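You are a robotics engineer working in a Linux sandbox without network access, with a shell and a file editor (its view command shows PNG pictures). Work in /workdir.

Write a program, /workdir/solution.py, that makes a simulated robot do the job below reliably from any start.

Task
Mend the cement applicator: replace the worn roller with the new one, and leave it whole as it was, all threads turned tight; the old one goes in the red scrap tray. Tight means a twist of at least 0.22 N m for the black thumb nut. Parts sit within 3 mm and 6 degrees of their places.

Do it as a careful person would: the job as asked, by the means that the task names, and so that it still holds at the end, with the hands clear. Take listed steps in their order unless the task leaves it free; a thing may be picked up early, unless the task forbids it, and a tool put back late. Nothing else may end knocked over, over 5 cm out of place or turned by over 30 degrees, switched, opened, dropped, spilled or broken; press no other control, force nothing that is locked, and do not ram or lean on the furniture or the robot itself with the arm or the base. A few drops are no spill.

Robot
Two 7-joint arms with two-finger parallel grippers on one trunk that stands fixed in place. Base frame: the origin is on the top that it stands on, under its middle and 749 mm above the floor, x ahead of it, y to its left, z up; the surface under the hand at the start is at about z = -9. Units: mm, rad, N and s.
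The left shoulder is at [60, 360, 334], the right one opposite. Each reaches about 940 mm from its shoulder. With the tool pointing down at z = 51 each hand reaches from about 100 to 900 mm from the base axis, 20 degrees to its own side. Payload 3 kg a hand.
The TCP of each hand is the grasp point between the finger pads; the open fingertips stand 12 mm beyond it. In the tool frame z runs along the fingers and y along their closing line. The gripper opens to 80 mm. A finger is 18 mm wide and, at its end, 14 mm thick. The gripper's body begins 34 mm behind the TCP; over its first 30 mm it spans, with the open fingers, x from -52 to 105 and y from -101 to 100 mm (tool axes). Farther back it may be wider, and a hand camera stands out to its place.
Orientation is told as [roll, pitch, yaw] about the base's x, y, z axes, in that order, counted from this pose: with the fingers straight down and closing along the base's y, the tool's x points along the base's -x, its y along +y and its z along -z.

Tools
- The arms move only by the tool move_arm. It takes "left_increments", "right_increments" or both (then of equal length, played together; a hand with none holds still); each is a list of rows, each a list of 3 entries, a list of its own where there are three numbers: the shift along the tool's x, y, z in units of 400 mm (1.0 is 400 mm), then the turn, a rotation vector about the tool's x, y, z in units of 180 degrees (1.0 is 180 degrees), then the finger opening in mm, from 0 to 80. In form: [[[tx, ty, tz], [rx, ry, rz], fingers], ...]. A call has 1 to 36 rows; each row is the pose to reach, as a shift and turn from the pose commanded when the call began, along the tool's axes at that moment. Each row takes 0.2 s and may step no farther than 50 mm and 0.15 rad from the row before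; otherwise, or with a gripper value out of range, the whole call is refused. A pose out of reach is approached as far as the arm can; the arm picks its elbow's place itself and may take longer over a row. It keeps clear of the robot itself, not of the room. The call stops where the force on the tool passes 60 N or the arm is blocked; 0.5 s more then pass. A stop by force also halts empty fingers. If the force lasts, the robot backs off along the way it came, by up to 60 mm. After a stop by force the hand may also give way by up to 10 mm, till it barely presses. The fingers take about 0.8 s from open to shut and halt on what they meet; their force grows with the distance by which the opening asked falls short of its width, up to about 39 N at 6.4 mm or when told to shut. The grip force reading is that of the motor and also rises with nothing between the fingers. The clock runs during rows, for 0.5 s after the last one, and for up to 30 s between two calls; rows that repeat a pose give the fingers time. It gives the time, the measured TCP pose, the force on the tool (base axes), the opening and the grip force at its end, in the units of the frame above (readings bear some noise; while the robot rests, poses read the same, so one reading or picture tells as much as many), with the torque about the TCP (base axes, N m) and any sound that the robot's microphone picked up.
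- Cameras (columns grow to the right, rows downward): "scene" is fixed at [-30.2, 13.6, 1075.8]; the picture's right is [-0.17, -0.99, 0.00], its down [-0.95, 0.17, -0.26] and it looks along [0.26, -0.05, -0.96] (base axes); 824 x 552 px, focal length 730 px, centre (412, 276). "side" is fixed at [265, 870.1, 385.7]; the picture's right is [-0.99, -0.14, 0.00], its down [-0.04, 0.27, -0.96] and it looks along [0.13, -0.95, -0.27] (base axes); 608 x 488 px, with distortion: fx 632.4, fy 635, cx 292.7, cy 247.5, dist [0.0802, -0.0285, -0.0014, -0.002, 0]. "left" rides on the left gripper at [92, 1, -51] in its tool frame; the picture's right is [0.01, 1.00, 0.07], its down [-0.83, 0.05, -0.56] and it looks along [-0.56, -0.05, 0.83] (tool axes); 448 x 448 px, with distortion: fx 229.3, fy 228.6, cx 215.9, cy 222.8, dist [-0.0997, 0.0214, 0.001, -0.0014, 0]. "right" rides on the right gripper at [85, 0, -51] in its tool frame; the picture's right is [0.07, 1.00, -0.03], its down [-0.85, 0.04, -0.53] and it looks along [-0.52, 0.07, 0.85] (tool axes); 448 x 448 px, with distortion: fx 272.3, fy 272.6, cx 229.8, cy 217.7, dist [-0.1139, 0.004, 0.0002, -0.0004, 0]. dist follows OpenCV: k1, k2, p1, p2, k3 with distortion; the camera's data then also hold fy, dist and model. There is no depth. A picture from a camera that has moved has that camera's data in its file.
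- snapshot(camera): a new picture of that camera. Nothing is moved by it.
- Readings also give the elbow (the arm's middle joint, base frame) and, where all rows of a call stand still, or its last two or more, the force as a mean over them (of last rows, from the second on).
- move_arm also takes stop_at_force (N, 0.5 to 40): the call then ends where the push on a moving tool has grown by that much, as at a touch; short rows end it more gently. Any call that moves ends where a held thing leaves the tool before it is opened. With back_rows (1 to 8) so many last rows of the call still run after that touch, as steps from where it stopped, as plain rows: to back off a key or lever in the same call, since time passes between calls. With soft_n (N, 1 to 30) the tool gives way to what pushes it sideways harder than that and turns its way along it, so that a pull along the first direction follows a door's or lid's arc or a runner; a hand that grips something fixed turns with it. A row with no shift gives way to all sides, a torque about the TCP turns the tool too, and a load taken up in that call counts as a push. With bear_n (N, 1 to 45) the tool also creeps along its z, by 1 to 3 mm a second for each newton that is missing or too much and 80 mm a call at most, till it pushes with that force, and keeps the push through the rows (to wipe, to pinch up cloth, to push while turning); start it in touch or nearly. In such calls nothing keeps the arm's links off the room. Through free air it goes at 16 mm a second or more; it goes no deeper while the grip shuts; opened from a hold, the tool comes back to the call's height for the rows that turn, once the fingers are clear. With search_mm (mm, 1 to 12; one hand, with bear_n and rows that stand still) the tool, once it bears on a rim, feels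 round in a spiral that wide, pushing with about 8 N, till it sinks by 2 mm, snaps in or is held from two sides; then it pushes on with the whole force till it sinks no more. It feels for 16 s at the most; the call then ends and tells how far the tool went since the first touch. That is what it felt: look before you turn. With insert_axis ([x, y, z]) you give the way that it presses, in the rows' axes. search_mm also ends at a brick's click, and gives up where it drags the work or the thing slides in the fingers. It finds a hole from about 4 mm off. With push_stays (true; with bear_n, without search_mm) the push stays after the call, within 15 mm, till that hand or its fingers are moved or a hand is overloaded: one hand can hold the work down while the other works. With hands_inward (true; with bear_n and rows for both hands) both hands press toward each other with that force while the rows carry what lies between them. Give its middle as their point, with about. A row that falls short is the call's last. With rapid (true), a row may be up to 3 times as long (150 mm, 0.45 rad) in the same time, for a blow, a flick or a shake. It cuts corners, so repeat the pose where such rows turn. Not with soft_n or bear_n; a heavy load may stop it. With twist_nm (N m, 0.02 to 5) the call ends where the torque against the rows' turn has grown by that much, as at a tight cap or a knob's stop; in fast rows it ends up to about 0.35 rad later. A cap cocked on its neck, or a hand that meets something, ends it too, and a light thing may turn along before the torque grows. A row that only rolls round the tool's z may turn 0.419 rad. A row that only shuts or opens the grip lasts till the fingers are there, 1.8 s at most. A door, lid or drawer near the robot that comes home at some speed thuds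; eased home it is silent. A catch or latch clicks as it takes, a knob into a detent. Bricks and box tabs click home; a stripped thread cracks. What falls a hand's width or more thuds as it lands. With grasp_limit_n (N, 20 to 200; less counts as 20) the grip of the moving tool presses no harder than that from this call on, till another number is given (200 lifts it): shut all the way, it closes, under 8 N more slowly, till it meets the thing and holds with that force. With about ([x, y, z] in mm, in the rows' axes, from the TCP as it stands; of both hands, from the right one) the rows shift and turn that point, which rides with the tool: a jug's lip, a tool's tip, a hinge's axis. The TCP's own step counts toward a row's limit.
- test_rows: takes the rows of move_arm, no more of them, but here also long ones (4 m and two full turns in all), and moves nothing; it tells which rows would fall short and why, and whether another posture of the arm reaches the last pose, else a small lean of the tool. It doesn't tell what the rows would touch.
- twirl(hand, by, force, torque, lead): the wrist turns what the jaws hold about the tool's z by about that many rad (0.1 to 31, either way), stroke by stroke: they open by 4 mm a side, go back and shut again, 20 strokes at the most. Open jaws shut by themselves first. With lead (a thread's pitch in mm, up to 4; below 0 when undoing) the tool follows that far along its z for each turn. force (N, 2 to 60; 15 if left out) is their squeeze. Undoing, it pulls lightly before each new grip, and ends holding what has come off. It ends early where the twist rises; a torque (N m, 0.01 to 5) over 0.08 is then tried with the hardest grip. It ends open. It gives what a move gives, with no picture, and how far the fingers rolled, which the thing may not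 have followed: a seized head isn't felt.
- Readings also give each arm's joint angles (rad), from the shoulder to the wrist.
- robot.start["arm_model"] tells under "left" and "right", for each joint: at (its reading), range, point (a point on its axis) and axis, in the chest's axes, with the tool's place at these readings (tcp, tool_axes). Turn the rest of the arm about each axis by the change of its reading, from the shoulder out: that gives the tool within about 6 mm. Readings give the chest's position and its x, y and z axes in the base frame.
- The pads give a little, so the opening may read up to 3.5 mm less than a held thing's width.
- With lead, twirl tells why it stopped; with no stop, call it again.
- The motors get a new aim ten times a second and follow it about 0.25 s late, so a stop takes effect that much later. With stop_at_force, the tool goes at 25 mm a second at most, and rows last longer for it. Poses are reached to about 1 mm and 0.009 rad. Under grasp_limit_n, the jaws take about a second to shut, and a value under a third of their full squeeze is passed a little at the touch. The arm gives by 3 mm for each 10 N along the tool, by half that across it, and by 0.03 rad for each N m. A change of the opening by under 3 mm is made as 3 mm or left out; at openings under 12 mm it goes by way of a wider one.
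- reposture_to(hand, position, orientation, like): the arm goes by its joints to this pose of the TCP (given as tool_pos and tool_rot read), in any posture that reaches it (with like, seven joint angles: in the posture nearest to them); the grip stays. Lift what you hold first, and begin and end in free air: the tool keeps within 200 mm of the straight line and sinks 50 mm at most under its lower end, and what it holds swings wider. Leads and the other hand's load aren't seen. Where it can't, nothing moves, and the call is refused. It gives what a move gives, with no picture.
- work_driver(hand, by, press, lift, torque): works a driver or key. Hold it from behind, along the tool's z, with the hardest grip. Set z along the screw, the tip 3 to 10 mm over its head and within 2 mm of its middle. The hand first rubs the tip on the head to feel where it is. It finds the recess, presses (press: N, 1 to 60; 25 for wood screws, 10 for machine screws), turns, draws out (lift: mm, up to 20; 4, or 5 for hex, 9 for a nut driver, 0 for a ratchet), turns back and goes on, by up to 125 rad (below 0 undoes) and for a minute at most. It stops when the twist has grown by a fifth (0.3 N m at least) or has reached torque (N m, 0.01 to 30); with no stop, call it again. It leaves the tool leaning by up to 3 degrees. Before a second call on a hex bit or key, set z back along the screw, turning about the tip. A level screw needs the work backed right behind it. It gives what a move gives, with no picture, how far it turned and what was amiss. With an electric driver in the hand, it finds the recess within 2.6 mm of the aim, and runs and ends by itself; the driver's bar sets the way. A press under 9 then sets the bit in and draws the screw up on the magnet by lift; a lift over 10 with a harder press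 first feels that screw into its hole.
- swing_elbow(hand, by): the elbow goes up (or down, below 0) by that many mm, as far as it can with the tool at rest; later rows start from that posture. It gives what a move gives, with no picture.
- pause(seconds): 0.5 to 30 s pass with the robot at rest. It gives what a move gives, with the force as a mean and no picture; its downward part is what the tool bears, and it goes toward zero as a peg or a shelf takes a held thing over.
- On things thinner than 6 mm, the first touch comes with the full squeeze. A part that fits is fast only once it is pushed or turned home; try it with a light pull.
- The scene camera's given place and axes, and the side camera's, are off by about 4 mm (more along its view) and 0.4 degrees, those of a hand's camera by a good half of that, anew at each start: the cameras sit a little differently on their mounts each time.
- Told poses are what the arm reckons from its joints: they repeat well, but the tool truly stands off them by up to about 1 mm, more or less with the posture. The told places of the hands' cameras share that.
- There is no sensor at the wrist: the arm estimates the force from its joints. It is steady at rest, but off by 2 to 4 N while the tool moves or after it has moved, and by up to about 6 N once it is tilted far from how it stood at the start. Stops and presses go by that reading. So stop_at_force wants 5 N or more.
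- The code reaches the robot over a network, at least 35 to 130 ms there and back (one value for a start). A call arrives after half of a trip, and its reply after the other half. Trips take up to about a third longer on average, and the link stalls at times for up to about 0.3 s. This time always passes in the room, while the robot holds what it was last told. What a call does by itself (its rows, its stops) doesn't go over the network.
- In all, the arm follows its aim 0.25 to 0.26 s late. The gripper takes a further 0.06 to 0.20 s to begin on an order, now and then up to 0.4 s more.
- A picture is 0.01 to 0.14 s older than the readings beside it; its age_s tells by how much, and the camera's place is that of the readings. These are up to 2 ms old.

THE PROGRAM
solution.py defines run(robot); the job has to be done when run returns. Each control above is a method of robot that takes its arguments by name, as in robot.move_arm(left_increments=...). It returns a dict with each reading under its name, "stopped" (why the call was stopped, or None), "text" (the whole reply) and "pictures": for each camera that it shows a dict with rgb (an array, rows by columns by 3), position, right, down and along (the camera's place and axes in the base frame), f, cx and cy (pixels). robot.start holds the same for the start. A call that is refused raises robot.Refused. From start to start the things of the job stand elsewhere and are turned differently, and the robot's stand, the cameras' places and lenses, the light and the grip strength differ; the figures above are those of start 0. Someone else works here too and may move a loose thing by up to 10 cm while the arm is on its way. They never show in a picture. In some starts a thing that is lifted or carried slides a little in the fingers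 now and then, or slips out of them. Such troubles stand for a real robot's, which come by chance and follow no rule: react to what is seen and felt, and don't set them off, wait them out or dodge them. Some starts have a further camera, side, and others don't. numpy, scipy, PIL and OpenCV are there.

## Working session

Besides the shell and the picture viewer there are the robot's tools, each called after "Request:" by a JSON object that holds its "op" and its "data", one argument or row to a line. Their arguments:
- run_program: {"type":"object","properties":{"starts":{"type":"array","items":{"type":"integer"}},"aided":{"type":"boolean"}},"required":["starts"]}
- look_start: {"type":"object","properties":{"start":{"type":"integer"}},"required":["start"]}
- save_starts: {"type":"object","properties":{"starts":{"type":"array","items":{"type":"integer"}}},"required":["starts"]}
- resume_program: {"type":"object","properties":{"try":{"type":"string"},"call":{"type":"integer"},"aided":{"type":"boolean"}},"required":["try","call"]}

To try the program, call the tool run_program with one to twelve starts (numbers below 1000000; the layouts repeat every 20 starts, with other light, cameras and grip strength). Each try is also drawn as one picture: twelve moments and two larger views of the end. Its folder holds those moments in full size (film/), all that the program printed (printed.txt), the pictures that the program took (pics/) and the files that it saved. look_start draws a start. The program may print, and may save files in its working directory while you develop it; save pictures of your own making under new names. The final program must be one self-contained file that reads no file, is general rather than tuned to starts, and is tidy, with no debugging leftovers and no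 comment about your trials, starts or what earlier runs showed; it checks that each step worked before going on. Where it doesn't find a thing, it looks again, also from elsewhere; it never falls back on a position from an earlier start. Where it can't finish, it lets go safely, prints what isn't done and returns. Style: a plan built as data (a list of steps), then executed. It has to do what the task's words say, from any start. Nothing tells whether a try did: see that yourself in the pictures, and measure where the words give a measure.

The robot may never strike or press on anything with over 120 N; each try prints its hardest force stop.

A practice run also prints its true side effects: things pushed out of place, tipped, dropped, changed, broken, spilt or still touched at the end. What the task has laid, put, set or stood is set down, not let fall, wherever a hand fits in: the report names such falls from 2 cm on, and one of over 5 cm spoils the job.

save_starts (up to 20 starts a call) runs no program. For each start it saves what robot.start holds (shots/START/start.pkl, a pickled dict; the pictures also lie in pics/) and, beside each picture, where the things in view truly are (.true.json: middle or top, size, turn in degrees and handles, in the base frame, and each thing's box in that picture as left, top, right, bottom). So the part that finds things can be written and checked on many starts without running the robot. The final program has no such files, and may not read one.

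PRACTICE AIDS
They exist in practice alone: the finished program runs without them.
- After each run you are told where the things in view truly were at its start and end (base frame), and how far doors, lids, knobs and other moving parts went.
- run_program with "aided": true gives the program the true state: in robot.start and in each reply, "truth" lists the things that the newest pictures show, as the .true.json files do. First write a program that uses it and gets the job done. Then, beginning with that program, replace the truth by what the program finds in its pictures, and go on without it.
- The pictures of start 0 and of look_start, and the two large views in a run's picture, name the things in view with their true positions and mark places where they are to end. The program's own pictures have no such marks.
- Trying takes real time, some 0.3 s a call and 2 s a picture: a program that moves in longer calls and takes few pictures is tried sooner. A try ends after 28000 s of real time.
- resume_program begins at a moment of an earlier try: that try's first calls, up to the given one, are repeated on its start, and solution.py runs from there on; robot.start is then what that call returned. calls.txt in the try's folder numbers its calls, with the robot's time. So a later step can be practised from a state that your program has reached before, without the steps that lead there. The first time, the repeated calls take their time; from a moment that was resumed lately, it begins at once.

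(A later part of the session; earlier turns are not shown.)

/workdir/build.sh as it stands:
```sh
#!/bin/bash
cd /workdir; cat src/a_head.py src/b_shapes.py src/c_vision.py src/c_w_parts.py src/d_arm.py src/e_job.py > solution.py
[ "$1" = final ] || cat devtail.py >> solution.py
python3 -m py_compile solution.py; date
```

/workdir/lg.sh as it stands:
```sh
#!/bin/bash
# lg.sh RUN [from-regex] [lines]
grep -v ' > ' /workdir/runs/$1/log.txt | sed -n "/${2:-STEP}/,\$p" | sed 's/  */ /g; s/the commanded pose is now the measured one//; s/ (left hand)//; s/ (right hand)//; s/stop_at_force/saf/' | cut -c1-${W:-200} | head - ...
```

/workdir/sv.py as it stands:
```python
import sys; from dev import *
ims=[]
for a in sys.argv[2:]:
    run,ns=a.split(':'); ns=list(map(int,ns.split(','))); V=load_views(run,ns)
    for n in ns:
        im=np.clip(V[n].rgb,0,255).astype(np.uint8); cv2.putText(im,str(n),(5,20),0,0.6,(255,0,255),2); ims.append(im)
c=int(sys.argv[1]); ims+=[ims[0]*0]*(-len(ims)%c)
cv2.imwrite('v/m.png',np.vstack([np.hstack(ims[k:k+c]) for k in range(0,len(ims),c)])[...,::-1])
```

Request:
{"op": "run_program", "data": {
  "starts": [7,12,14,19,13,9,15,16],
  "aided": true
}}

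```text
start 7: the program ran to its end; ended at 1433 s after 653 calls; force stops 1, the hardest at 60 N; side effects: mould waist was pushed out of place; picture: runs/018_start7/film.png
truly, at the start (base frame, mm): new roller middle [505.0, 276.0, 20.0], turned 120.0 degrees; bearing cap middle [326.0, 140.0, 69.0], turned -93.0 degrees; bearing cap middle [320.0, -5.0, 69.0], turned -93.0 degrees; black thumb nut middle [350.0, 139.0, 86.0], turned 103.0 degrees; black thumb nut middle [343.0, -6.0, 84.0], turned -93.0 degrees; worn roller middle [323.0, 68.0, 55.0], turned -93.0 degrees; applicator scrap top [336.0, -213.0, 3.0], turned -97.0 degrees; roller rest middle [408.0, 357.0, 15.0], turned -98.0 degrees; applicator leaflet middle [684.0, 84.0, 122.0], turned -89.0 degrees; red scrap tray middle [336.0, -213.0, 20.0], turned -97.0 degrees; sealed thinner tin middle [622.0, -506.0, 60.0], turned 71.0 degrees
truly, at the end (base frame, mm): new roller middle [491.0, 239.0, 20.0], turned -180.0 degrees; bearing cap middle [555.0, 400.0, 6.0], turned 61.0 degrees; bearing cap middle [548.0, -243.0, 6.0], turned 137.0 degrees; black thumb nut middle [152.0, 121.0, 12.0], turned 29.0 degrees; black thumb nut middle [502.0, -104.0, 8.0], turned 173.0 degrees; worn roller middle [333.0, -213.0, 24.0], turned -103.0 degrees; applicator scrap top [332.0, -213.0, 3.0], turned -103.0 degrees; roller rest middle [408.0, 357.0, 15.0], turned -98.0 degrees; applicator leaflet middle [685.0, 84.0, 122.0], turned -89.0 degrees; sealed thinner tin middle [622.0, -506.0, 60.0], turned 71.0 degrees
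mode roller
The applicator is mended, and the worn roller is in the scrap tray.

start 12: the program ran to its end; ended at 1801 s after 904 calls; force stops 0; side effects: none; picture: runs/018_start12/film.png
truly, at the start (base frame, mm): new roller middle [488.0, 311.0, 20.0], turned 160.0 degrees; bearing cap middle [299.0, 92.0, 71.0], turned -89.0 degrees; bearing cap middle [301.0, -61.0, 71.0], turned -89.0 degrees; black thumb nut middle [324.0, 93.0, 89.0], turned -2.0 degrees; black thumb nut middle [326.0, -60.0, 89.0], turned -141.0 degrees; worn roller middle [300.0, 16.0, 56.0], turned -89.0 degrees; applicator scrap top [341.0, -252.0, 1.0], turned -85.0 degrees; roller rest middle [369.0, 259.0, 20.0], turned -73.0 degrees; applicator leaflet middle [550.0, -49.0, 129.0], turned -95.0 degrees; sealed thinner tin middle [604.0, -471.0, 62.0], turned -28.0 degrees; red scrap tray middle [341.0, -252.0, 18.0], turned -85.0 degrees
truly, at the end (base frame, mm): 
mode right
 drop right cap: the right arm does not get there
 drop right cap: the hand met something on its way to the right cap
 drop right cap: the right arm does not get there
 drop right cap: the right cap is not where it was
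 drop right nut: the right nut is nowhere to be seen
 drop right nut: the right nut is nowhere to be seen
 drop right nut: the right nut is not where it was
 drop right nut: the right nut is not where it was
The applicator is mended, and the worn roller is in the scrap tray.

start 14: the program ran to its end; ended at 3012 s after 1826 calls; force stops 0; side effects: none; picture: runs/018_start14/film.png
truly, at the start (base frame, mm): new roller middle [246.0, 198.0, 18.0], turned -180.0 degrees; bearing cap middle [335.0, 37.0, 67.0], turned -96.0 degrees; bearing cap middle [319.0, -111.0, 67.0], turned -96.0 degrees; black thumb nut middle [359.0, 34.0, 84.0], turned -96.0 degrees; black thumb nut middle [343.0, -113.0, 85.0], turned 29.0 degrees; worn roller middle [327.0, -37.0, 54.0], turned -96.0 degrees; applicator scrap top [313.0, -299.0, 0.0], turned -85.0 degrees; applicator leaflet middle [628.0, 48.0, 125.0], turned -78.0 degrees; red scrap tray middle [313.0, -299.0, 15.0], turned -85.0 degrees; sealed thinner tin middle [639.0, -507.0, 57.0], turned 58.0 degrees; roller rest middle [379.0, 200.0, 13.0], turned -71.0 degrees
truly, at the end (base frame, mm): 
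mode right
 finish right nut: the hand met something on its way to the right nut
 finish right nut: the right nut is not where it was
 finish right nut: no grasp of the right nut is clear and in reach
The applicator is mended, and the worn roller is in the scrap tray.

start 19: the program ran to its end; ended at 2277 s after 946 calls; force stops 0; side effects: applicator rest was pushed out of place; picture: runs/018_start19/film.png
truly, at the start (base frame, mm): new roller middle [246.0, 192.0, 22.0], turned 91.0 degrees; bearing cap middle [307.0, 9.0, 74.0], turned -88.0 degrees; bearing cap middle [312.0, -148.0, 74.0], turned -88.0 degrees; black thumb nut middle [332.0, 9.0, 93.0], turned -64.0 degrees; black thumb nut middle [337.0, -147.0, 92.0], turned 89.0 degrees; worn roller middle [310.0, -70.0, 60.0], turned -88.0 degrees; applicator scrap top [340.0, -330.0, 3.0], turned -80.0 degrees; applicator leaflet middle [628.0, 6.0, 122.0], turned -101.0 degrees; red scrap tray middle [340.0, -330.0, 19.0], turned -80.0 degrees; roller rest middle [392.0, 174.0, 17.0], turned -79.0 degrees; sealed thinner tin middle [684.0, -625.0, 66.0], turned 53.0 degrees; waist insert middle [141.0, -270.0, 6.0], turned -148.0 degrees
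truly, at the end (base frame, mm): 
mode left
 drop left cap: the hand met something on its way to the left cap
 finish left cap: the left cap is nowhere to be seen
The applicator is mended, and the worn roller is in the scrap tray.

start 13: the program ran to its end; ended at 1854 s after 884 calls; force stops 0; side effects: applicator scrap was pushed out of place; picture: runs/018_start13/film.png
truly, at the start (base frame, mm): new roller middle [278.0, 323.0, 14.0], turned -25.0 degrees; bearing cap middle [313.0, 79.0, 61.0], turned -87.0 degrees; bearing cap middle [321.0, -60.0, 61.0], turned -87.0 degrees; black thumb nut middle [335.0, 80.0, 76.0], turned -87.0 degrees; black thumb nut middle [343.0, -59.0, 77.0], turned 25.0 degrees; worn roller middle [317.0, 9.0, 48.0], turned -87.0 degrees; applicator scrap top [342.0, -246.0, -2.0], turned -94.0 degrees; applicator leaflet middle [690.0, -86.0, 134.0], turned -85.0 degrees; roller rest middle [377.0, 277.0, 10.0], turned -108.0 degrees; red scrap tray middle [342.0, -246.0, 13.0], turned -94.0 degrees
truly, at the end (base frame, mm): new roller middle [278.0, 323.0, 14.0], turned -25.0 degrees; bearing cap middle [313.0, 79.0, 61.0], turned -87.0 degrees; bearing cap middle [242.0, -147.0, 4.0], turned 130.0 degrees; black thumb nut middle [335.0, 80.0, 76.0], turned -87.0 degrees; black thumb nut middle [455.0, -194.0, 3.0], turned 142.0 degrees; worn roller middle [318.0, 9.0, 47.0], turned -87.0 degrees; applicator scrap top [219.0, -234.0, -2.0], turned -140.0 degrees; red scrap tray middle [219.0, -234.0, 13.0], turned -140.0 degrees; applicator leaflet middle [690.0, -86.0, 134.0], turned -85.0 degrees; waist insert middle [152.0, -159.0, 1.0], turned -54.0 degrees; sealed thinner tin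 middle [741.0, -474.0, 58.0], turned 7.0 degrees
mode right
 drop right cap: the hand met something on its way to the right cap
 drop right cap: the fingers did not close on the right cap alone
 drop right cap: the fingers did not close on the right cap alone
 drop right cap: the fingers did not close on the right cap alone
 finish right nut: the right nut is not where it was
 finish right nut: the right nut slipped out of the fingers
The applicator is mended, and the worn roller is in the scrap tray.

start 9: the program ran to its end; ended at 2370 s after 971 calls; force stops 1, the hardest at 90 N; side effects: applicator scrap was pushed out of place; picture: runs/018_start9/film.png
truly, at the start (base frame, mm): new roller middle [408.0, 263.0, 26.0], turned -69.0 degrees; bearing cap middle [268.0, 115.0, 70.0], turned -96.0 degrees; bearing cap middle [252.0, -32.0, 70.0], turned -96.0 degrees; black thumb nut middle [291.0, 112.0, 88.0], turned -67.0 degrees; black thumb nut middle [276.0, -35.0, 86.0], turned -96.0 degrees; worn roller middle [260.0, 41.0, 56.0], turned -96.0 degrees; applicator scrap top [254.0, -244.0, 3.0], turned -100.0 degrees; applicator leaflet middle [613.0, 109.0, 139.0], turned -95.0 degrees; sealed thinner tin middle [543.0, -525.0, 67.0], turned -48.0 degrees; roller rest middle [408.0, 306.0, 15.0], turned -116.0 degrees
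truly, at the end (base frame, mm): 
mode right
take off right nut: the right nut slipped out of the fingers
 finish right nut: the left arm was stopped: stopped in row 8 (left hand): the force on the tool passed its limit at 90 N (the readings are from after the stop); the commanded pose is now the measured one
 finish right nut: the right nut is not where it was
 finish right nut: no grasp of the right nut is clear and in reach
 finish right nut: no grasp of the right nut is clear and in reach
The applicator is mended, and the worn roller is in the scrap tray.

start 15: the program ran to its end; ended at 1406 s after 1799 calls; force stops 0; side effects: none; picture: runs/018_start15/film.png
truly, at the start (base frame, mm): new roller middle [404.0, 169.0, 14.0], turned -3.0 degrees; bearing cap middle [309.0, 101.0, 68.0], turned -93.0 degrees; bearing cap middle [301.0, -59.0, 68.0], turned -93.0 degrees; black thumb nut middle [335.0, 100.0, 86.0], turned -93.0 degrees; black thumb nut middle [326.0, -60.0, 87.0], turned -30.0 degrees; worn roller middle [305.0, 21.0, 53.0], turned -93.0 degrees; applicator scrap top [327.0, -242.0, -4.0], turned -103.0 degrees; applicator leaflet middle [672.0, -93.0, 131.0], turned -92.0 degrees; red scrap tray middle [327.0, -242.0, 12.0], turned -103.0 degrees; sealed thinner tin middle [691.0, -470.0, 59.0], turned 50.0 degrees; roller rest middle [371.0, 289.0, 10.0], turned -93.0 degrees
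truly, at the end (base frame, mm): 
mode left
 drop left cap: no grasp of the left cap is clear and in reach
 drop left cap: no grasp of the left cap is clear and in reach
 drop left cap: no grasp of the left cap is clear and in reach
 drop left cap: no grasp of the left cap is clear and in reach
 drop left nut: no grasp of the left nut is clear and in reach
 drop left nut: no grasp of the left nut is clear and in reach
 drop left nut: no grasp of the left nut is clear and in reach
 drop left nut: no grasp of the left nut is clear and in reach
The applicator is mended, and the worn roller is in the scrap tray.

start 16: the program ran to its end; ended at 1772 s after 753 calls; force stops 0; side effects: none; picture: runs/018_start16/film.png
truly, at the start (base frame, mm): new roller middle [125.0, 162.0, 22.0], turned -79.0 degrees; bearing cap middle [298.0, 165.0, 73.0], turned -86.0 degrees; bearing cap middle [310.0, 11.0, 73.0], turned -86.0 degrees; black thumb nut middle [323.0, 167.0, 92.0], turned 57.0 degrees; black thumb nut middle [334.0, 13.0, 90.0], turned -86.0 degrees; worn roller middle [304.0, 88.0, 59.0], turned -86.0 degrees; applicator scrap top [368.0, -182.0, 3.0], turned -99.0 degrees; applicator leaflet middle [669.0, -2.0, 129.0], turned -84.0 degrees; roller rest middle [355.0, 332.0, 22.0], turned -79.0 degrees; sealed thinner tin middle [645.0, -367.0, 60.0], turned 77.0 degrees; red scrap tray middle [368.0, -182.0, 18.0], turned -99.0 degrees
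truly, at the end (base frame, mm): new roller middle [125.0, 162.0, 22.0], turned -79.0 degrees; bearing cap middle [298.0, 165.0, 73.0], turned -86.0 degrees; bearing cap middle [498.0, -236.0, 6.0], turned 0.0 degrees; black thumb nut middle [323.0, 167.0, 92.0], turned 57.0 degrees; black thumb nut middle [163.0, -20.0, 9.0], turned -3.0 degrees; worn roller middle [304.0, 88.0, 59.0], turned -86.0 degrees; applicator scrap top [371.0, -181.0, 3.0], turned -109.0 degrees; waist insert middle [68.0, -112.0, 6.0], turned -97.0 degrees; red scrap tray middle [371.0, -181.0, 18.0], turned -109.0 degrees; roller rest middle [355.0, 332.0, 22.0], turned -79.0 degrees
mode right
The applicator is mended, and the worn roller is in the scrap tray.
```

```bash
cd /workdir && ./build.sh; grep -h " tin " runs/018_*/log.txt | cut -c1-170; cat > ev.sh <<'E'
#!/bin/bash
# ev.sh RUN [from] [n]: main events
W=${W:-150} ./lg.sh $1 "${2:-DROPPED}" 5000 | grep "DROPPED\|RECOVERED\|examine\|ways\|best_pose\|! pick\|! set_down\|bear_n\|passed\|DEAD\|thud\|! search" | sed "s/'insert_axis': \[[^]]*\], //; s/marks n[0-9]* //; s/ err .*//; s/^ *[0-9.]* //" | head -${3:-60}
E
chmod +x ev.sh; ./ev.sh 018_start13 DROPPED 45
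```

```text
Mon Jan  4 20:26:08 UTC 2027
   75.8 c37 v17   tin (array([ 603.78, -471.43,   -3.54]), array([0.95, 0.95, 1.02, 1.  ])) 0.7920517560073937 [[604.0, -471.0, 62.0]]
   77.1 c37 v17   tin (array([ 740.64, -474.42,   -6.57]), array([0.92, 0.92, 1.  , 1.  ])) 0.8849557522123894 [[741.0, -474.0, 58.0]]
   79.8 c37 v17   tin (array([ 639.53, -507.64,   -3.6 ]), array([0.94, 0.94, 0.95, 1.  ])) 0.6823956442831216 [[639.0, -507.0, 57.0]]
   76.1 c37 v17   tin (array([ 690.99, -469.99,   -8.57]), array([0.96, 0.96, 1.06, 1.  ])) 0.8603202846975089 [[691.0, -470.0, 59.0]]
   80.5 c38 v17   tin (array([ 644.4 , -366.82,   -1.12]), array([1.  , 1.  , 0.95, 1.  ])) 0.8022181146025879 [[645.0, -367.0, 60.0]]
   78.2 c37 v17   tin (array([ 680.64, -626.4 ,   -1.52]), array([0.94, 0.94, 1.  , 1.  ])) 0.5290251916757941 [[684.0, -625.0, 66.0]]
   76.3 c37 v17   tin (array([ 622.51, -506.86,   -2.11]), array([1.04, 1.04, 0.96, 1.  ])) 0.7465309898242368 [[622.0, -506.0, 60.0]]
   80.2 c37 v17   tin (array([ 542.2 , -525.46,   -1.75]), array([1.03, 1.03, 1.07, 1.  ])) 0.6599099099099099 [[543.0, -525.0, 67.0]]
c192 v63 DROPPED right cap [323.68 -80.35 131.19] y-89.4 zx-11.9 zy13.6
c211 v72 < examine . [ 303.33 -195.63 3.59] y75.2 zx0.1 zy-0.8 t1 max0.9 last0.89 TRUE [303.0, -195.0, 4.0] y165.0 t0
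c211 v72 < best_pose . tests 4
c211 v72 ways [[-62.0, 16.0, 0.0], [-91.0, 90.0, 0.0], [-72.0, -0.0, 0.0], [-56.0, 32.0, 0.0]]
c211 v72 < best_pose . tests 4
c214 v72 < best_pose (left,[ 296.16 -222.77 21.99] y-0.0 zx-0.0 zy0.0) tests 6
c219 v72 # move_arm {'bear_n': 7, 'saf': 20} stopped in row 31: touch [228.6, -156.6, 22.7]
c242 v81 < examine . [ 239.61 -143.52 3.39] y41.0 zx0.0 zy-0.9 t1 max0.84 last0.55 TRUE [239.0, -143.0, 4.0] y131.0 t0
c243 v81 < best_pose (right,[ 219.27 -160.99 13.05] y-139.2 zx8.6 zy-0.9) tests 7
c259 v85 ! pick Trouble('the hand met something on its way to the right cap')
c270 v88 < best_pose (right,[ 240.36 -142.71 13.05] y-139.7 zx8.6 zy-0.9) tests 8
c288 v93 ! pick Trouble('the fingers did not close on the right cap alone')
c297 v96 < best_pose (left,[ 219.14 -163.89 11.15] y40.5 zx0.0 zy0.9) tests 9
c297 v96 ways [[-36.0, 43.0, 0.0], [-31.0, 65.0, 0.0], [-40.0, 27.0, 0.0], [-4.0, 24.0, 0.0]]
c298 v96 < best_pose (left,[ 262.1 -127.41 21.86] y90.0 zx-0.0 zy0.0) tests 10
c323 v105 < examine . [ 241.29 -145.69 3.65] y-139.4 zx-0.1 zy0.2 t0 max0.85 last0.81 TRUE [241.0, -146.0, 4.0] y131.0 t0
c326 v105 < best_pose (left,[ 219.78 -164.08 11.35] y40.6 zx0.1 zy0.2) tests 11
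c343 v110 ! pick Trouble('the fingers did not close on the right cap alone')
c356 v113 < best_pose (left,[ 240.4 -148.28 13.29] y40.1 zx8.7 zy0.2) tests 12
c374 v118 ! pick Trouble('the fingers did not close on the right cap alone')
c375 v118 DEAD right cap
c384 v121 < best_pose (right,[164.63 -57.24 8.72] y-38.0 zx-0.0 zy0.0) tests 13
c404 v127 RECOVERED right nut attempts 1
c406 v127 # move_arm {} heard: thud [422.1, -132.8, 126.9] [2.4, -1.0, 2.8] 35.9 j [ 0.83 -0.14 -0.17]
c406 v127 DROPPED right nut [ 422.37 -133.1 126.66] y-118.4 zx30.8 zy-3.7
c425 v136 < examine . [ 534.59 -158.26 1.96] y-178.8 zx-0.8 zy0.3 t179 max0.78 last0.78 TRUE [534.0, -159.0, 3.0] y-41.0 t180
c426 v136 < best_pose (right,[ 534.63 -158.24 8.75] y-158.5 zx-21.2 zy0.0) tests 14
c426 v136 ways [[-21.0, -12.0, -0.0], [-6.0, -23.0, -0.0], [-7.0, 23.0, 0.0], [-12.0, 21.0, 0.0]]
c427 v136 < best_pose (right,[ 534.59 -158.26 22.96] y180.0 zx-0.0 zy0.0) tests 15
c450 v145 < examine . [ 520.85 -167.53 2.07] y1.6 zx0.4 zy-0.1 t180 max0.78 last0.77 TRUE [521.0, -168.0, 3.0] y-42.0 t180
c451 v145 < best_pose (right,[ 520.87 -167.53 8.96] y-138.8 zx-21.2 zy0.0) tests 16
c472 v151 < best_pose (right,[164.38 -23.93 12.58] y-90.0 zx51.6 zy0.0) tests 17
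c495 v161 < examine . [165.71 -5.02 2.12] y-130.8 zx-0.0 zy0.0 t0 max0.94 last0.94 TRUE [166.0, -5.0, 3.0] y-23.0 t0
c496 v161 < best_pose (right,[165.71 -5.02 8.73] y-126.1 zx-0.0 zy0.0) tests 18
c516 v167 RECOVERED right nut attempts 1
c518 v167 # move_arm {} heard: thud [454.4, -194.2, 113.7] [0.8, 0.8, 0.6] 36.2 j [ 0.13 0.26 -1.53]
c518 v167 DROPPED right nut [ 454.39 -194.58 113.43] y-71.9 zx-2.4 zy-1.5
c537 v176 < examine . [ 455.1 -193.01 2.13] y-83.5 zx-0.0 zy0.0 t0 max0.93 last0.93 TRUE [455.0, -193.0, 3.0] y33.0 t0
c538 v176 < best_pose (right,[ 455.1 -193.01 8.74] y-165.8 zx-0.0 zy0.0) tests 19
c559 v182 RECOVERED right nut attempts 1
c561 v182 # move_arm {} heard: thud [258.2, -63.7, 110.8] [0.2, -1.9, 0.4] 35.1 j [1.05 0.16 0.08]
c561 v182 DROPPED right nut [258.82 -63.7 111.02] y-103.8 zx48.9 zy-11.1
c580 v191 < examine . [ 218.67 -121.15 4.7 ] y10.7 zx-51.2 zy7.6 t52 max0.82 last0.81 TRUE [218.0, -121.0, 5.0] y-152.0 t52
c581 v191 < best_pose (right,[ 220.43 -120.8 15.04] y-34.7 zx11.5 zy0.0) tests 20
c581 v191 ways [[-14.0, 29.0, 0.0], [-21.0, 24.0, 0.0], [-26.0, 18.0, 0.0], [-7.0, 39.0, 0.0]]
```

```bash
cd /workdir && ./ev.sh 018_start9 "STEP finish right nut" 24; echo; W=170 ./lg.sh 018_start9 STEP 5000 | grep -B5 -m1 passed; echo; ./ev.sh 018_start7 DROPPED 50 | grep -v "best_pose \. \|thud"; echo;  ./ev.sh 018_start15 DROPPED 300 | grep -v "best_pose \. \|thud" | head -32
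```

```text
 1889.9 c786 v275 # move_arm {'saf': 6.0} stopped in row 7: touch [326.4, -154.9, 33.6] [0.7, -0.6, 1.1] 0.0 j [ 1.08 0.15 -0.69]
 1891.3 c787 v275 # move_arm {'saf': 6.0} stopped in row 4: touch [326.4, -153.8, 32.5] [0.0, 0.4, 0.2] 0.0 j [ 1.08 0.15 -0.68]
 1898.4 c789 v275 # move_arm {'saf': 25} left hand out of reach, approached as far as the arm can: row 5 (row 5: the arm would meet the other arm; short by 4.0 mm and 0.0
 1898.4 c789 v275 < draw_out True 
 1899.2 c790 v275 # move_arm {} left hand out of reach, approached as far as the arm can: row 1 (row 1: the arm would meet the other arm; short by 17.0 mm and 0.0 rad) [2
 1901.4 c791 v275 # move_arm {} stopped in row 8: the force on the tool passed its limit at 90 N (the readings are from after the stop);  [265.9, -48.3, 93.3] [-2.3, -1.6

c273 v82 DROPPED worn roller [ 477.94 -289.97 147.21] y-168.4 zx12.8 zy-9.7
c290 v90 < examine . [323.87 68.51 53.87] y87.3 zx0.0 zy0.0 t0 max0.5 last0.32 TRUE [456.0, -300.0, 31.0] y-167.0 t16
c296 v93 < examine . [323.87 68.51 53.87] y87.3 zx0.0 zy0.0 t0 max0.55 last0.5 TRUE [456.0, -300.0, 31.0] y-167.0 t16
c302 v96 < examine . [ 455.68 -300.34 28.7 ] y13.3 zx-10.0 zy0.0 t10 max0.76 last0.72 TRUE [456.0, -300.0, 31.0] y-167.0 t16
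c303 v96 < best_pose (right,[ 456.36 -300.18 32.64] y-166.7 zx10.0 zy0.0) tests 8
c303 v96 ways [[112.0, -3.0, 0.0], [31.0, 7.0, 0.0], [21.0, 11.0, 0.0], [-21.0, -11.0, 0.0]]
c304 v96 < best_pose (right,[ 455.68 -300.34 64.46] y180.0 zx-0.0 zy0.0) tests 9
c322 v102 < examine . [ 455.68 -300.34 28.7 ] y13.3 zx-10.0 zy0.0 t10 max0.48 last0.32 TRUE [548.0, -303.0, 20.0] y-163.0 t11
c328 v105 < examine . [ 455.68 -300.34 28.7 ] y13.3 zx-10.0 zy0.0 t10 max0.55 last0.52 TRUE [548.0, -303.0, 20.0] y-163.0 t11
c334 v108 < examine . [ 548.65 -303.38 17.88] y16.8 zx0.8 zy-0.0 t1 max0.83 last0.72 TRUE [548.0, -303.0, 20.0] y-163.0 t11
c335 v108 < best_pose (right,[ 548.6 -303.4 21.88] y-163.3 zx-0.8 zy-0.0) tests 10
c354 v114 RECOVERED worn roller attempts 1
c356 v114 DROPPED worn roller [357.58 -50.75 144.08] y-53.0 zx-11.4 zy-15.7
c376 v122 < examine . [ 341.68 -144.58 32.3 ] y-55.8 zx-9.6 zy0.0 t10 max0.79 last0.79 TRUE [341.0, -145.0, 34.0] y-56.0 t155
c377 v122 < best_pose (right,[ 342.05 -145.13 36.25] y-55.8 zx-9.6 zy0.0) tests 11
c396 v128 RECOVERED worn roller attempts 1
c398 v128 DROPPED worn roller [ 424.19 -238.14 145.91] y-173.9 zx-0.0 zy0.0
c415 v136 < examine . [ 462.28 -234.51 30.26] y16.7 zx-10.8 zy0.0 t11 max0.75 last0.73 TRUE [463.0, -234.0, 32.0] y-163.0 t132
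c422 v139 < best_pose (right,[ 476.76 -230.16 31.45] y-163.4 zx10.8 zy-0.0) tests 12
c422 v139 ways [[20.0, 13.0, 0.0], [23.0, 7.0, 0.0], [24.0, 1.0, 0.0], [-20.0, -13.0, 0.0]]
c423 v139 < best_pose (right,[ 462.26 -234.49 66.89] y-30.0 zx-0.0 zy0.0) tests 13
c442 v145 < examine . [ 464.64 -236.68 29.7 ] y15.8 zx-10.1 zy-0.0 t10 max0.72 last0.69 TRUE [465.0, -236.0, 31.0] y-164.0 t123
c443 v145 < best_pose (right,[ 465.31 -236.49 33.64] y-164.2 zx10.1 zy-0.0) tests 14
c463 v151 < best_pose (right,[ 332.6 -211.92 26.99] y-102.8 zx-1.6 zy0.0) tests 15
c471 v154 # move_arm {'saf': 6.0} stopped in row 3: the force on the tool passed its limit at 60 N (the readings are from after the stop);  [3
c487 v160 < best_pose (left,[505.36 275.96 23.87] y119.5 zx0.0 zy-0.0) tests 16
c505 v166 RECOVERED new roller attempts 1
c507 v166 DROPPED new roller [258.79 -21.95 138.55] y111.6 zx-8.6 zy2.3
c520 v172 < examine . [164.28 -44.1 19.85] y109.3 zx-0.0 zy-0.0 t0 max0.87 last0.8 TRUE [164.0, -44.0, 20.0] y110.0 t79
c521 v172 < best_pose (left,[164.28 -44.1 23.85] y109.3 zx-0.0 zy0.0) tests 17
c521 v172 ways [[2.0, -32.0, 0.0], [13.0, -38.0, 0.0], [27.0, -40.0, 0.0], [-14.0, 20.0, 0.0]]
c522 v172 < best_pose (left,[164.28 -44.1 53.13] y60.0 zx-0.0 zy0.0) tests 18
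c539 v178 < examine . [166.86 -75.32 19.79] y109.3 zx-0.0 zy-0.0 t0 max0.83 last0.8 TRUE [167.0, -75.0, 20.0] y109.0 t79
c540 v178 < best_pose (left,[157.17 -47.68 23.79] y109.3 zx-0.0 zy0.0) tests 19
c559 v184 RECOVERED new roller attempts 1
c561 v184 DROPPED new roller [435.67 134.65 131.45] y148.0 zx15.2 zy6.5
c574 v190 < examine . [552.2 201.09 19.77] y-60.4 zx-0.0 zy0.0 t0 max0.79 last0.76 TRUE [552.0, 201.0, 20.0] y120.0 t6
c575 v190 < best_pose (left,[528.94 237.28 27.41] y119.6 zx0.0 zy17.2) tests 20
c593 v196 RECOVERED new roller attempts 1
c595 v196 DROPPED new roller [183.09 16.13 148.41] y64.5 zx14.2 zy-3.9
c608 v202 < examine . [149.85 -57.05 19.77] y65.3 zx0.0 zy0.0 t0 max0.84 last0.83 TRUE [150.0, -57.0, 20.0] y66.0 t30
c609 v202 < best_pose (left,[149.85 -57.05 23.77] y65.3 zx0.0 zy-0.0) tests 21
c609 v202 ways [[-4.0, -24.0, 0.0], [-10.0, -22.0, 0.0], [-20.0, -25.0, 0.0], [15.0, 18.0, 0.0]]
c610 v202 < best_pose (left,[149.85 -57.05 53.05] y90.0 zx-0.0 zy0.0) tests 22
c627 v208 < examine . [146.97 -80.2 19.87] y-114.7 zx-0.0 zy-0.0 t0 max0.85 last0.82 TRUE [147.0, -80.0, 20.0] y66.0 t34
c628 v208 < best_pose (left,[146.97 -80.2 23.87] y65.3 zx0.0 zy-0.0) tests 23
c647 v214 RECOVERED new roller attempts 1
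c648 v214 < best_pose (left,[489.57 239.85 24.29] y180.0 zx0.1 zy0.0) tests 24

c216 v66 DROPPED left cap [176.32 21.26 115.97] y78.0 zx-0.0 zy0.0
c235 v75 < examine . [202.1 54.72 3.46] y79.1 zx0.0 zy90.0 t90 max0.92 last0.91 
c236 v75 < best_pose (left,[202.25 80.15 21.64] y79.1 zx0.0 zy14.3) tests 5
c236 v75 ways [[-49.0, -101.0, 0.0], [-18.0, -94.0, 0.0], [-6.0, 88.0, 0.0], [11.0, 55.0, 0.0]]
c237 v75 < best_pose (left,[202.1 54.72 28.14] y180.0 zx-0.0 zy0.0) tests 6
c261 v84 < examine . [153.18 -46.55 3.49] y79.3 zx-0.0 zy-90.0 t90 max0.88 last0.88 
c262 v84 < best_pose (left,[153.18 -46.55 20.26] y79.3 zx-0.0 zy-0.0) tests 7
c283 v90 < best_pose (left,[506.33 298.02 19.3 ] y150.4 zx-0.6 zy-28.6) tests 8
c309 v100 < examine . [500.86 288.89 -1.98] y149.1 zx-0.0 zy-0.0 t0 max0.95 last0.94 
c310 v100 < best_pose (left,[527.44 273. 6.74] y149.1 zx-0.0 zy0.0) tests 9
c331 v106 RECOVERED left cap attempts 1
c333 v106 DROPPED left cap [302.88 40.42 138.2 ] y43.5 zx-0.0 zy0.0
c352 v115 < examine . [374.45 46.47 15.06] y84.0 zx0.3 zy83.1 t83 max0.74 last0.59 
c352 v115 ways [[7.0, 64.0, 0.0], [-127.0, 13.0, 0.0], [-126.0, -20.0, 0.0], [-12.0, -111.0, 0.0]]
c352 v115 ! pick Trouble('no grasp of the left cap is clear and in reach')
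c376 v127 < examine . [374.66 46.68 14.63] y84.0 zx-0.3 zy82.6 t83 max0.81 last0.77 
c376 v127 ways [[-13.0, -127.0, 0.0], [-127.0, 13.0, 0.0], [-126.0, -20.0, 0.0], [-66.0, -29.0, 0.0]]
c376 v127 ! pick Trouble('no grasp of the left cap is clear and in reach')
c382 v130 ways [[-126.0, -20.0, 0.0], [-14.0, -127.0, 0.0], [-9.0, 55.0, 0.0], [-68.0, -55.0, 0.0]]
c382 v130 ! pick Trouble('no grasp of the left cap is clear and in reach')
c388 v133 ways [[-126.0, -20.0, 0.0], [-13.0, -127.0, 0.0], [-9.0, 55.0, 0.0], [-73.0, -33.0, 0.0]]
c388 v133 ! pick Trouble('no grasp of the left cap is clear and in reach')
c388 v133 DEAD left cap
c412 v145 < examine . [160.44 54.85 1.01] y-120.8 zx0.0 zy0.0 t0 max0.72 last0.28 
c424 v151 < examine . [160.44 54.85 1.01] y-120.8 zx0.0 zy0.0 t0 max0.46 last0.4 
c437 v157 < examine . [158.22 375.24 2.7 ] y-179.5 zx-40.5 zy0.3 t41 max0.82 last0.71 
c558 v157 ways [[123.0, 34.0, 0.0], [128.0, 1.0, 0.0], [124.0, -32.0, 0.0], [110.0, 65.0, 0.0]]
c758 v157 ! pick Trouble('no grasp of the left nut is clear and in reach')
c784 v169 < examine . [158.09 378.68 2.8 ] y-178.3 zx-34.8 zy0.9 t35 max0.76 last0.61 
c905 v169 ways [[123.0, 37.0, 0.0], [128.0, 4.0, 0.0], [125.0, -29.0, 0.0], [109.0, 67.0, 0.0]]
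c1105 v169 ! pick Trouble('no grasp of the left nut is clear and in reach')
c1131 v181 < examine . [158.45 377.37 3.03] y2.3 zx35.5 zy-0.3 t35 max0.72 last0.63 
```

```bash
cd /workdir && W=330 ./lg.sh 018_start9 STEP 5000 | grep -B14 -m1 passed | sed 's/out of reach, approached as far as the arm can//'; ./ev.sh 018_start9 DROPPED 200 | grep -v "best_pose \. \|thud" | tail -n 26;  W=200 ./lg.sh 018_start15 "DEAD" 14; python3 sv.py 4 018_start15:134,138,140,141,143,146,153,156
```

```text
 1822.2 c768 v269 places [[328.0, -156.0, 21.0], [154.0, -420.0, 27.0], [262.0, -366.0, 45.0], [478.0, -576.0, 15.0]]
 1847.3 c780 v275 < examine . [ 332.15 -149.86 7.26] y3.2 zx-0.8 zy0.0 t1 marks n71 max0.92 last0.84 
 1847.3 c780 v275 < search . 
 1847.3 c780 v275 < best_pose . tests 22
 1847.3 c780 v275 ways [[64.0, 4.0, 0.0], [63.0, -13.0, 0.0], [-76.0, -25.0, 0.0], [99.0, 32.0, 0.0]]
 1847.3 c780 v275 < best_pose . tests 22
 1847.3 c780 v275 < best_pose . tests 22
 1871.0 c782 v275 < best_pose (left,[ 326.28 -153.25 31.63] y30.0 zx34.4 zy0.0) tests 23
 1881.5 c784 v275 # move_arm {} left hand : row 6 (row 6: the arm would meet the other arm; short by 8.0 mm and 0.017 rad) [299.3, -167.5, 117.7] [-1.0, -0.7, 1.0] 0.0 j [ 1.09 0.21 -0.76]
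 1889.9 c786 v275 # move_arm {'saf': 6.0} stopped in row 7: touch [326.4, -154.9, 33.6] [0.7, -0.6, 1.1] 0.0 j [ 1.08 0.15 -0.69]
 1891.3 c787 v275 # move_arm {'saf': 6.0} stopped in row 4: touch [326.4, -153.8, 32.5] [0.0, 0.4, 0.2] 0.0 j [ 1.08 0.15 -0.68]
 1898.4 c789 v275 # move_arm {'saf': 25} left hand : row 5 (row 5: the arm would meet the other arm; short by 4.0 mm and 0.0 rad) [241.3, -183.9, 45.1] [0.4, 0.8, 0.7] 0.0 j [ 1.18 0.22 -0.61]
 1898.4 c789 v275 < draw_out True 
 1899.2 c790 v275 # move_arm {} left hand : row 1 (row 1: the arm would meet the other arm; short by 17.0 mm and 0.0 rad) [241.3, -183.9, 45.1] [0.4, 0.9, 0.7] 0.0 j [ 1.18 0.22 -0.61]
 1901.4 c791 v275 # move_arm {} stopped in row 8: the force on the tool passed its limit at 90 N (the readings are from after the stop);  [265.9, -48.3, 93.3] [-2.3, -1.6, -1.0] 1.6 j [ 1.01 0.2 -0.31]
c780 v275 ways [[64.0, 4.0, 0.0], [63.0, -13.0, 0.0], [-76.0, -25.0, 0.0], [99.0, 32.0, 0.0]]
c782 v275 < best_pose (left,[ 326.28 -153.25 31.63] y30.0 zx34.4 zy0.0) tests 23
c791 v275 # move_arm {} stopped in row 8: the force on the tool passed its limit at 90 N (the readings are from after the stop);  [265.9, -48.
c792 v275 ! search Trouble('the left arm was stopped: stopped in row 8: the force on the tool passed its limit at 90 N (the readings are from 
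c792 v275 ! pick Trouble('the left arm was stopped: stopped in row 8: the force on the tool passed its limit at 90 N (the readings are from af
c792 v275 ! fetch Trouble('the left arm was stopped: stopped in row 8: the force on the tool passed its limit at 90 N (the readings are from a
c813 v284 < examine . [ 332.18 -149.8 8.6 ] y-93.1 zx-0.0 zy0.0 t0 max0.96 last0.9 
c813 v284 ways [[64.0, -3.0, 0.0], [61.0, -20.0, 0.0], [-57.0, -29.0, 0.0], [60.0, -39.0, 0.0]]
c814 v284 < best_pose (right,[ 329.11 -151.57 31.92] y30.0 zx17.2 zy0.0) tests 24
c818 v284 # move_arm {'bear_n': 7, 'saf': 20} stopped in row 
c838 v293 < examine . [ 323.53 -155.21 9.86] y-89.0 zx-32.2 zy34.7 t51 max0.88 last0.87 
c838 v293 ways [[-62.0, -18.0, 0.0], [-41.0, -25.0, 0.0], [78.0, -19.0, 0.0], [72.0, 1.0, 0.0]]
c839 v293 < best_pose (right,[ 323.53 -155.21 39.03] y180.0 zx-0.0 zy0.0) tests 25
c864 v302 < examine . [ 290.97 -168.12 6.79] y9.4 zx0.1 zy-0.9 t179 max0.84 last0.82 
c865 v302 < best_pose (right,[ 290.97 -168.06 12.59] y123.1 zx-0.0 zy0.0) tests 26
c886 v308 < best_pose (right,[ 404.31 -140.68 13.19] y-120.0 zx-0.0 zy0.0) tests 27
c911 v318 < examine . [ 404.86 -138.84 7. ] y16.0 zx0.7 zy-0.6 t179 max0.83 last0.82 
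c912 v318 < best_pose (right,[ 404.88 -138.8 13.18] y-32.4 zx-21.2 zy0.0) tests 28
c922 v322 ! pick Trouble('the right nut is not where it was')
c942 v331 < examine . [ 327.82 -141.56 7.18] y4.7 zx1.5 zy-0.9 t178 max0.92 last0.79 
c942 v331 ways [[65.0, -31.0, 0.0], [79.0, -14.0, 0.0], [-53.0, -36.0, 0.0], [67.0, -57.0, 0.0]]
c942 v331 ! pick Trouble('no grasp of the right nut is clear and in reach')
c966 v343 < examine . [ 327.85 -141.51 7.31] y2.5 zx2.2 zy-0.5 t178 max0.84 last0.8 
c966 v343 ways [[64.0, -33.0, 0.0], [78.0, -17.0, 0.0], [104.0, 5.0, 0.0], [107.0, 34.0, 0.0]]
c966 v343 ! pick Trouble('no grasp of the right nut is clear and in reach')
c966 v343 DEAD right nut
 928.3 c388 v133 DEAD left cap
 928.3 c388 v133 STEP drop left nut cpu 162
 960.2 c400 v139 places [[358.0, 36.0, 19.0], [364.0, 84.0, 19.0], [166.0, 390.0, 31.0]]
 983.8 c412 v145 < examine . [160.44 54.85 1.01] y-120.8 zx0.0 zy0.0 t0 marks n69 max0.72 last0.28 
 1018.8 c424 v151 < examine . [160.44 54.85 1.01] y-120.8 zx0.0 zy0.0 t0 marks n66 max0.46 last0.4 
 1056.4 c437 v157 < examine . [158.22 375.24 2.7 ] y-179.5 zx-40.5 zy0.3 t41 marks n66 max0.82 last0.71 
 1056.4 c437 v157 < search . 
 1077.4 c558 v157 < best_pose . tests 129
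 1077.4 c558 v157 ways [[123.0, 34.0, 0.0], [128.0, 1.0, 0.0], [124.0, -32.0, 0.0], [110.0, 65.0, 0.0]]
 1077.4 c583 v157 < best_pose . tests 154
 1077.4 c608 v157 < best_pose . tests 179
 1077.4 c633 v157 < best_pose . tests 204
 1077.4 c658 v157 < best_pose . tests 229
 1077.4 c683 v157 < best_pose . tests 254
```

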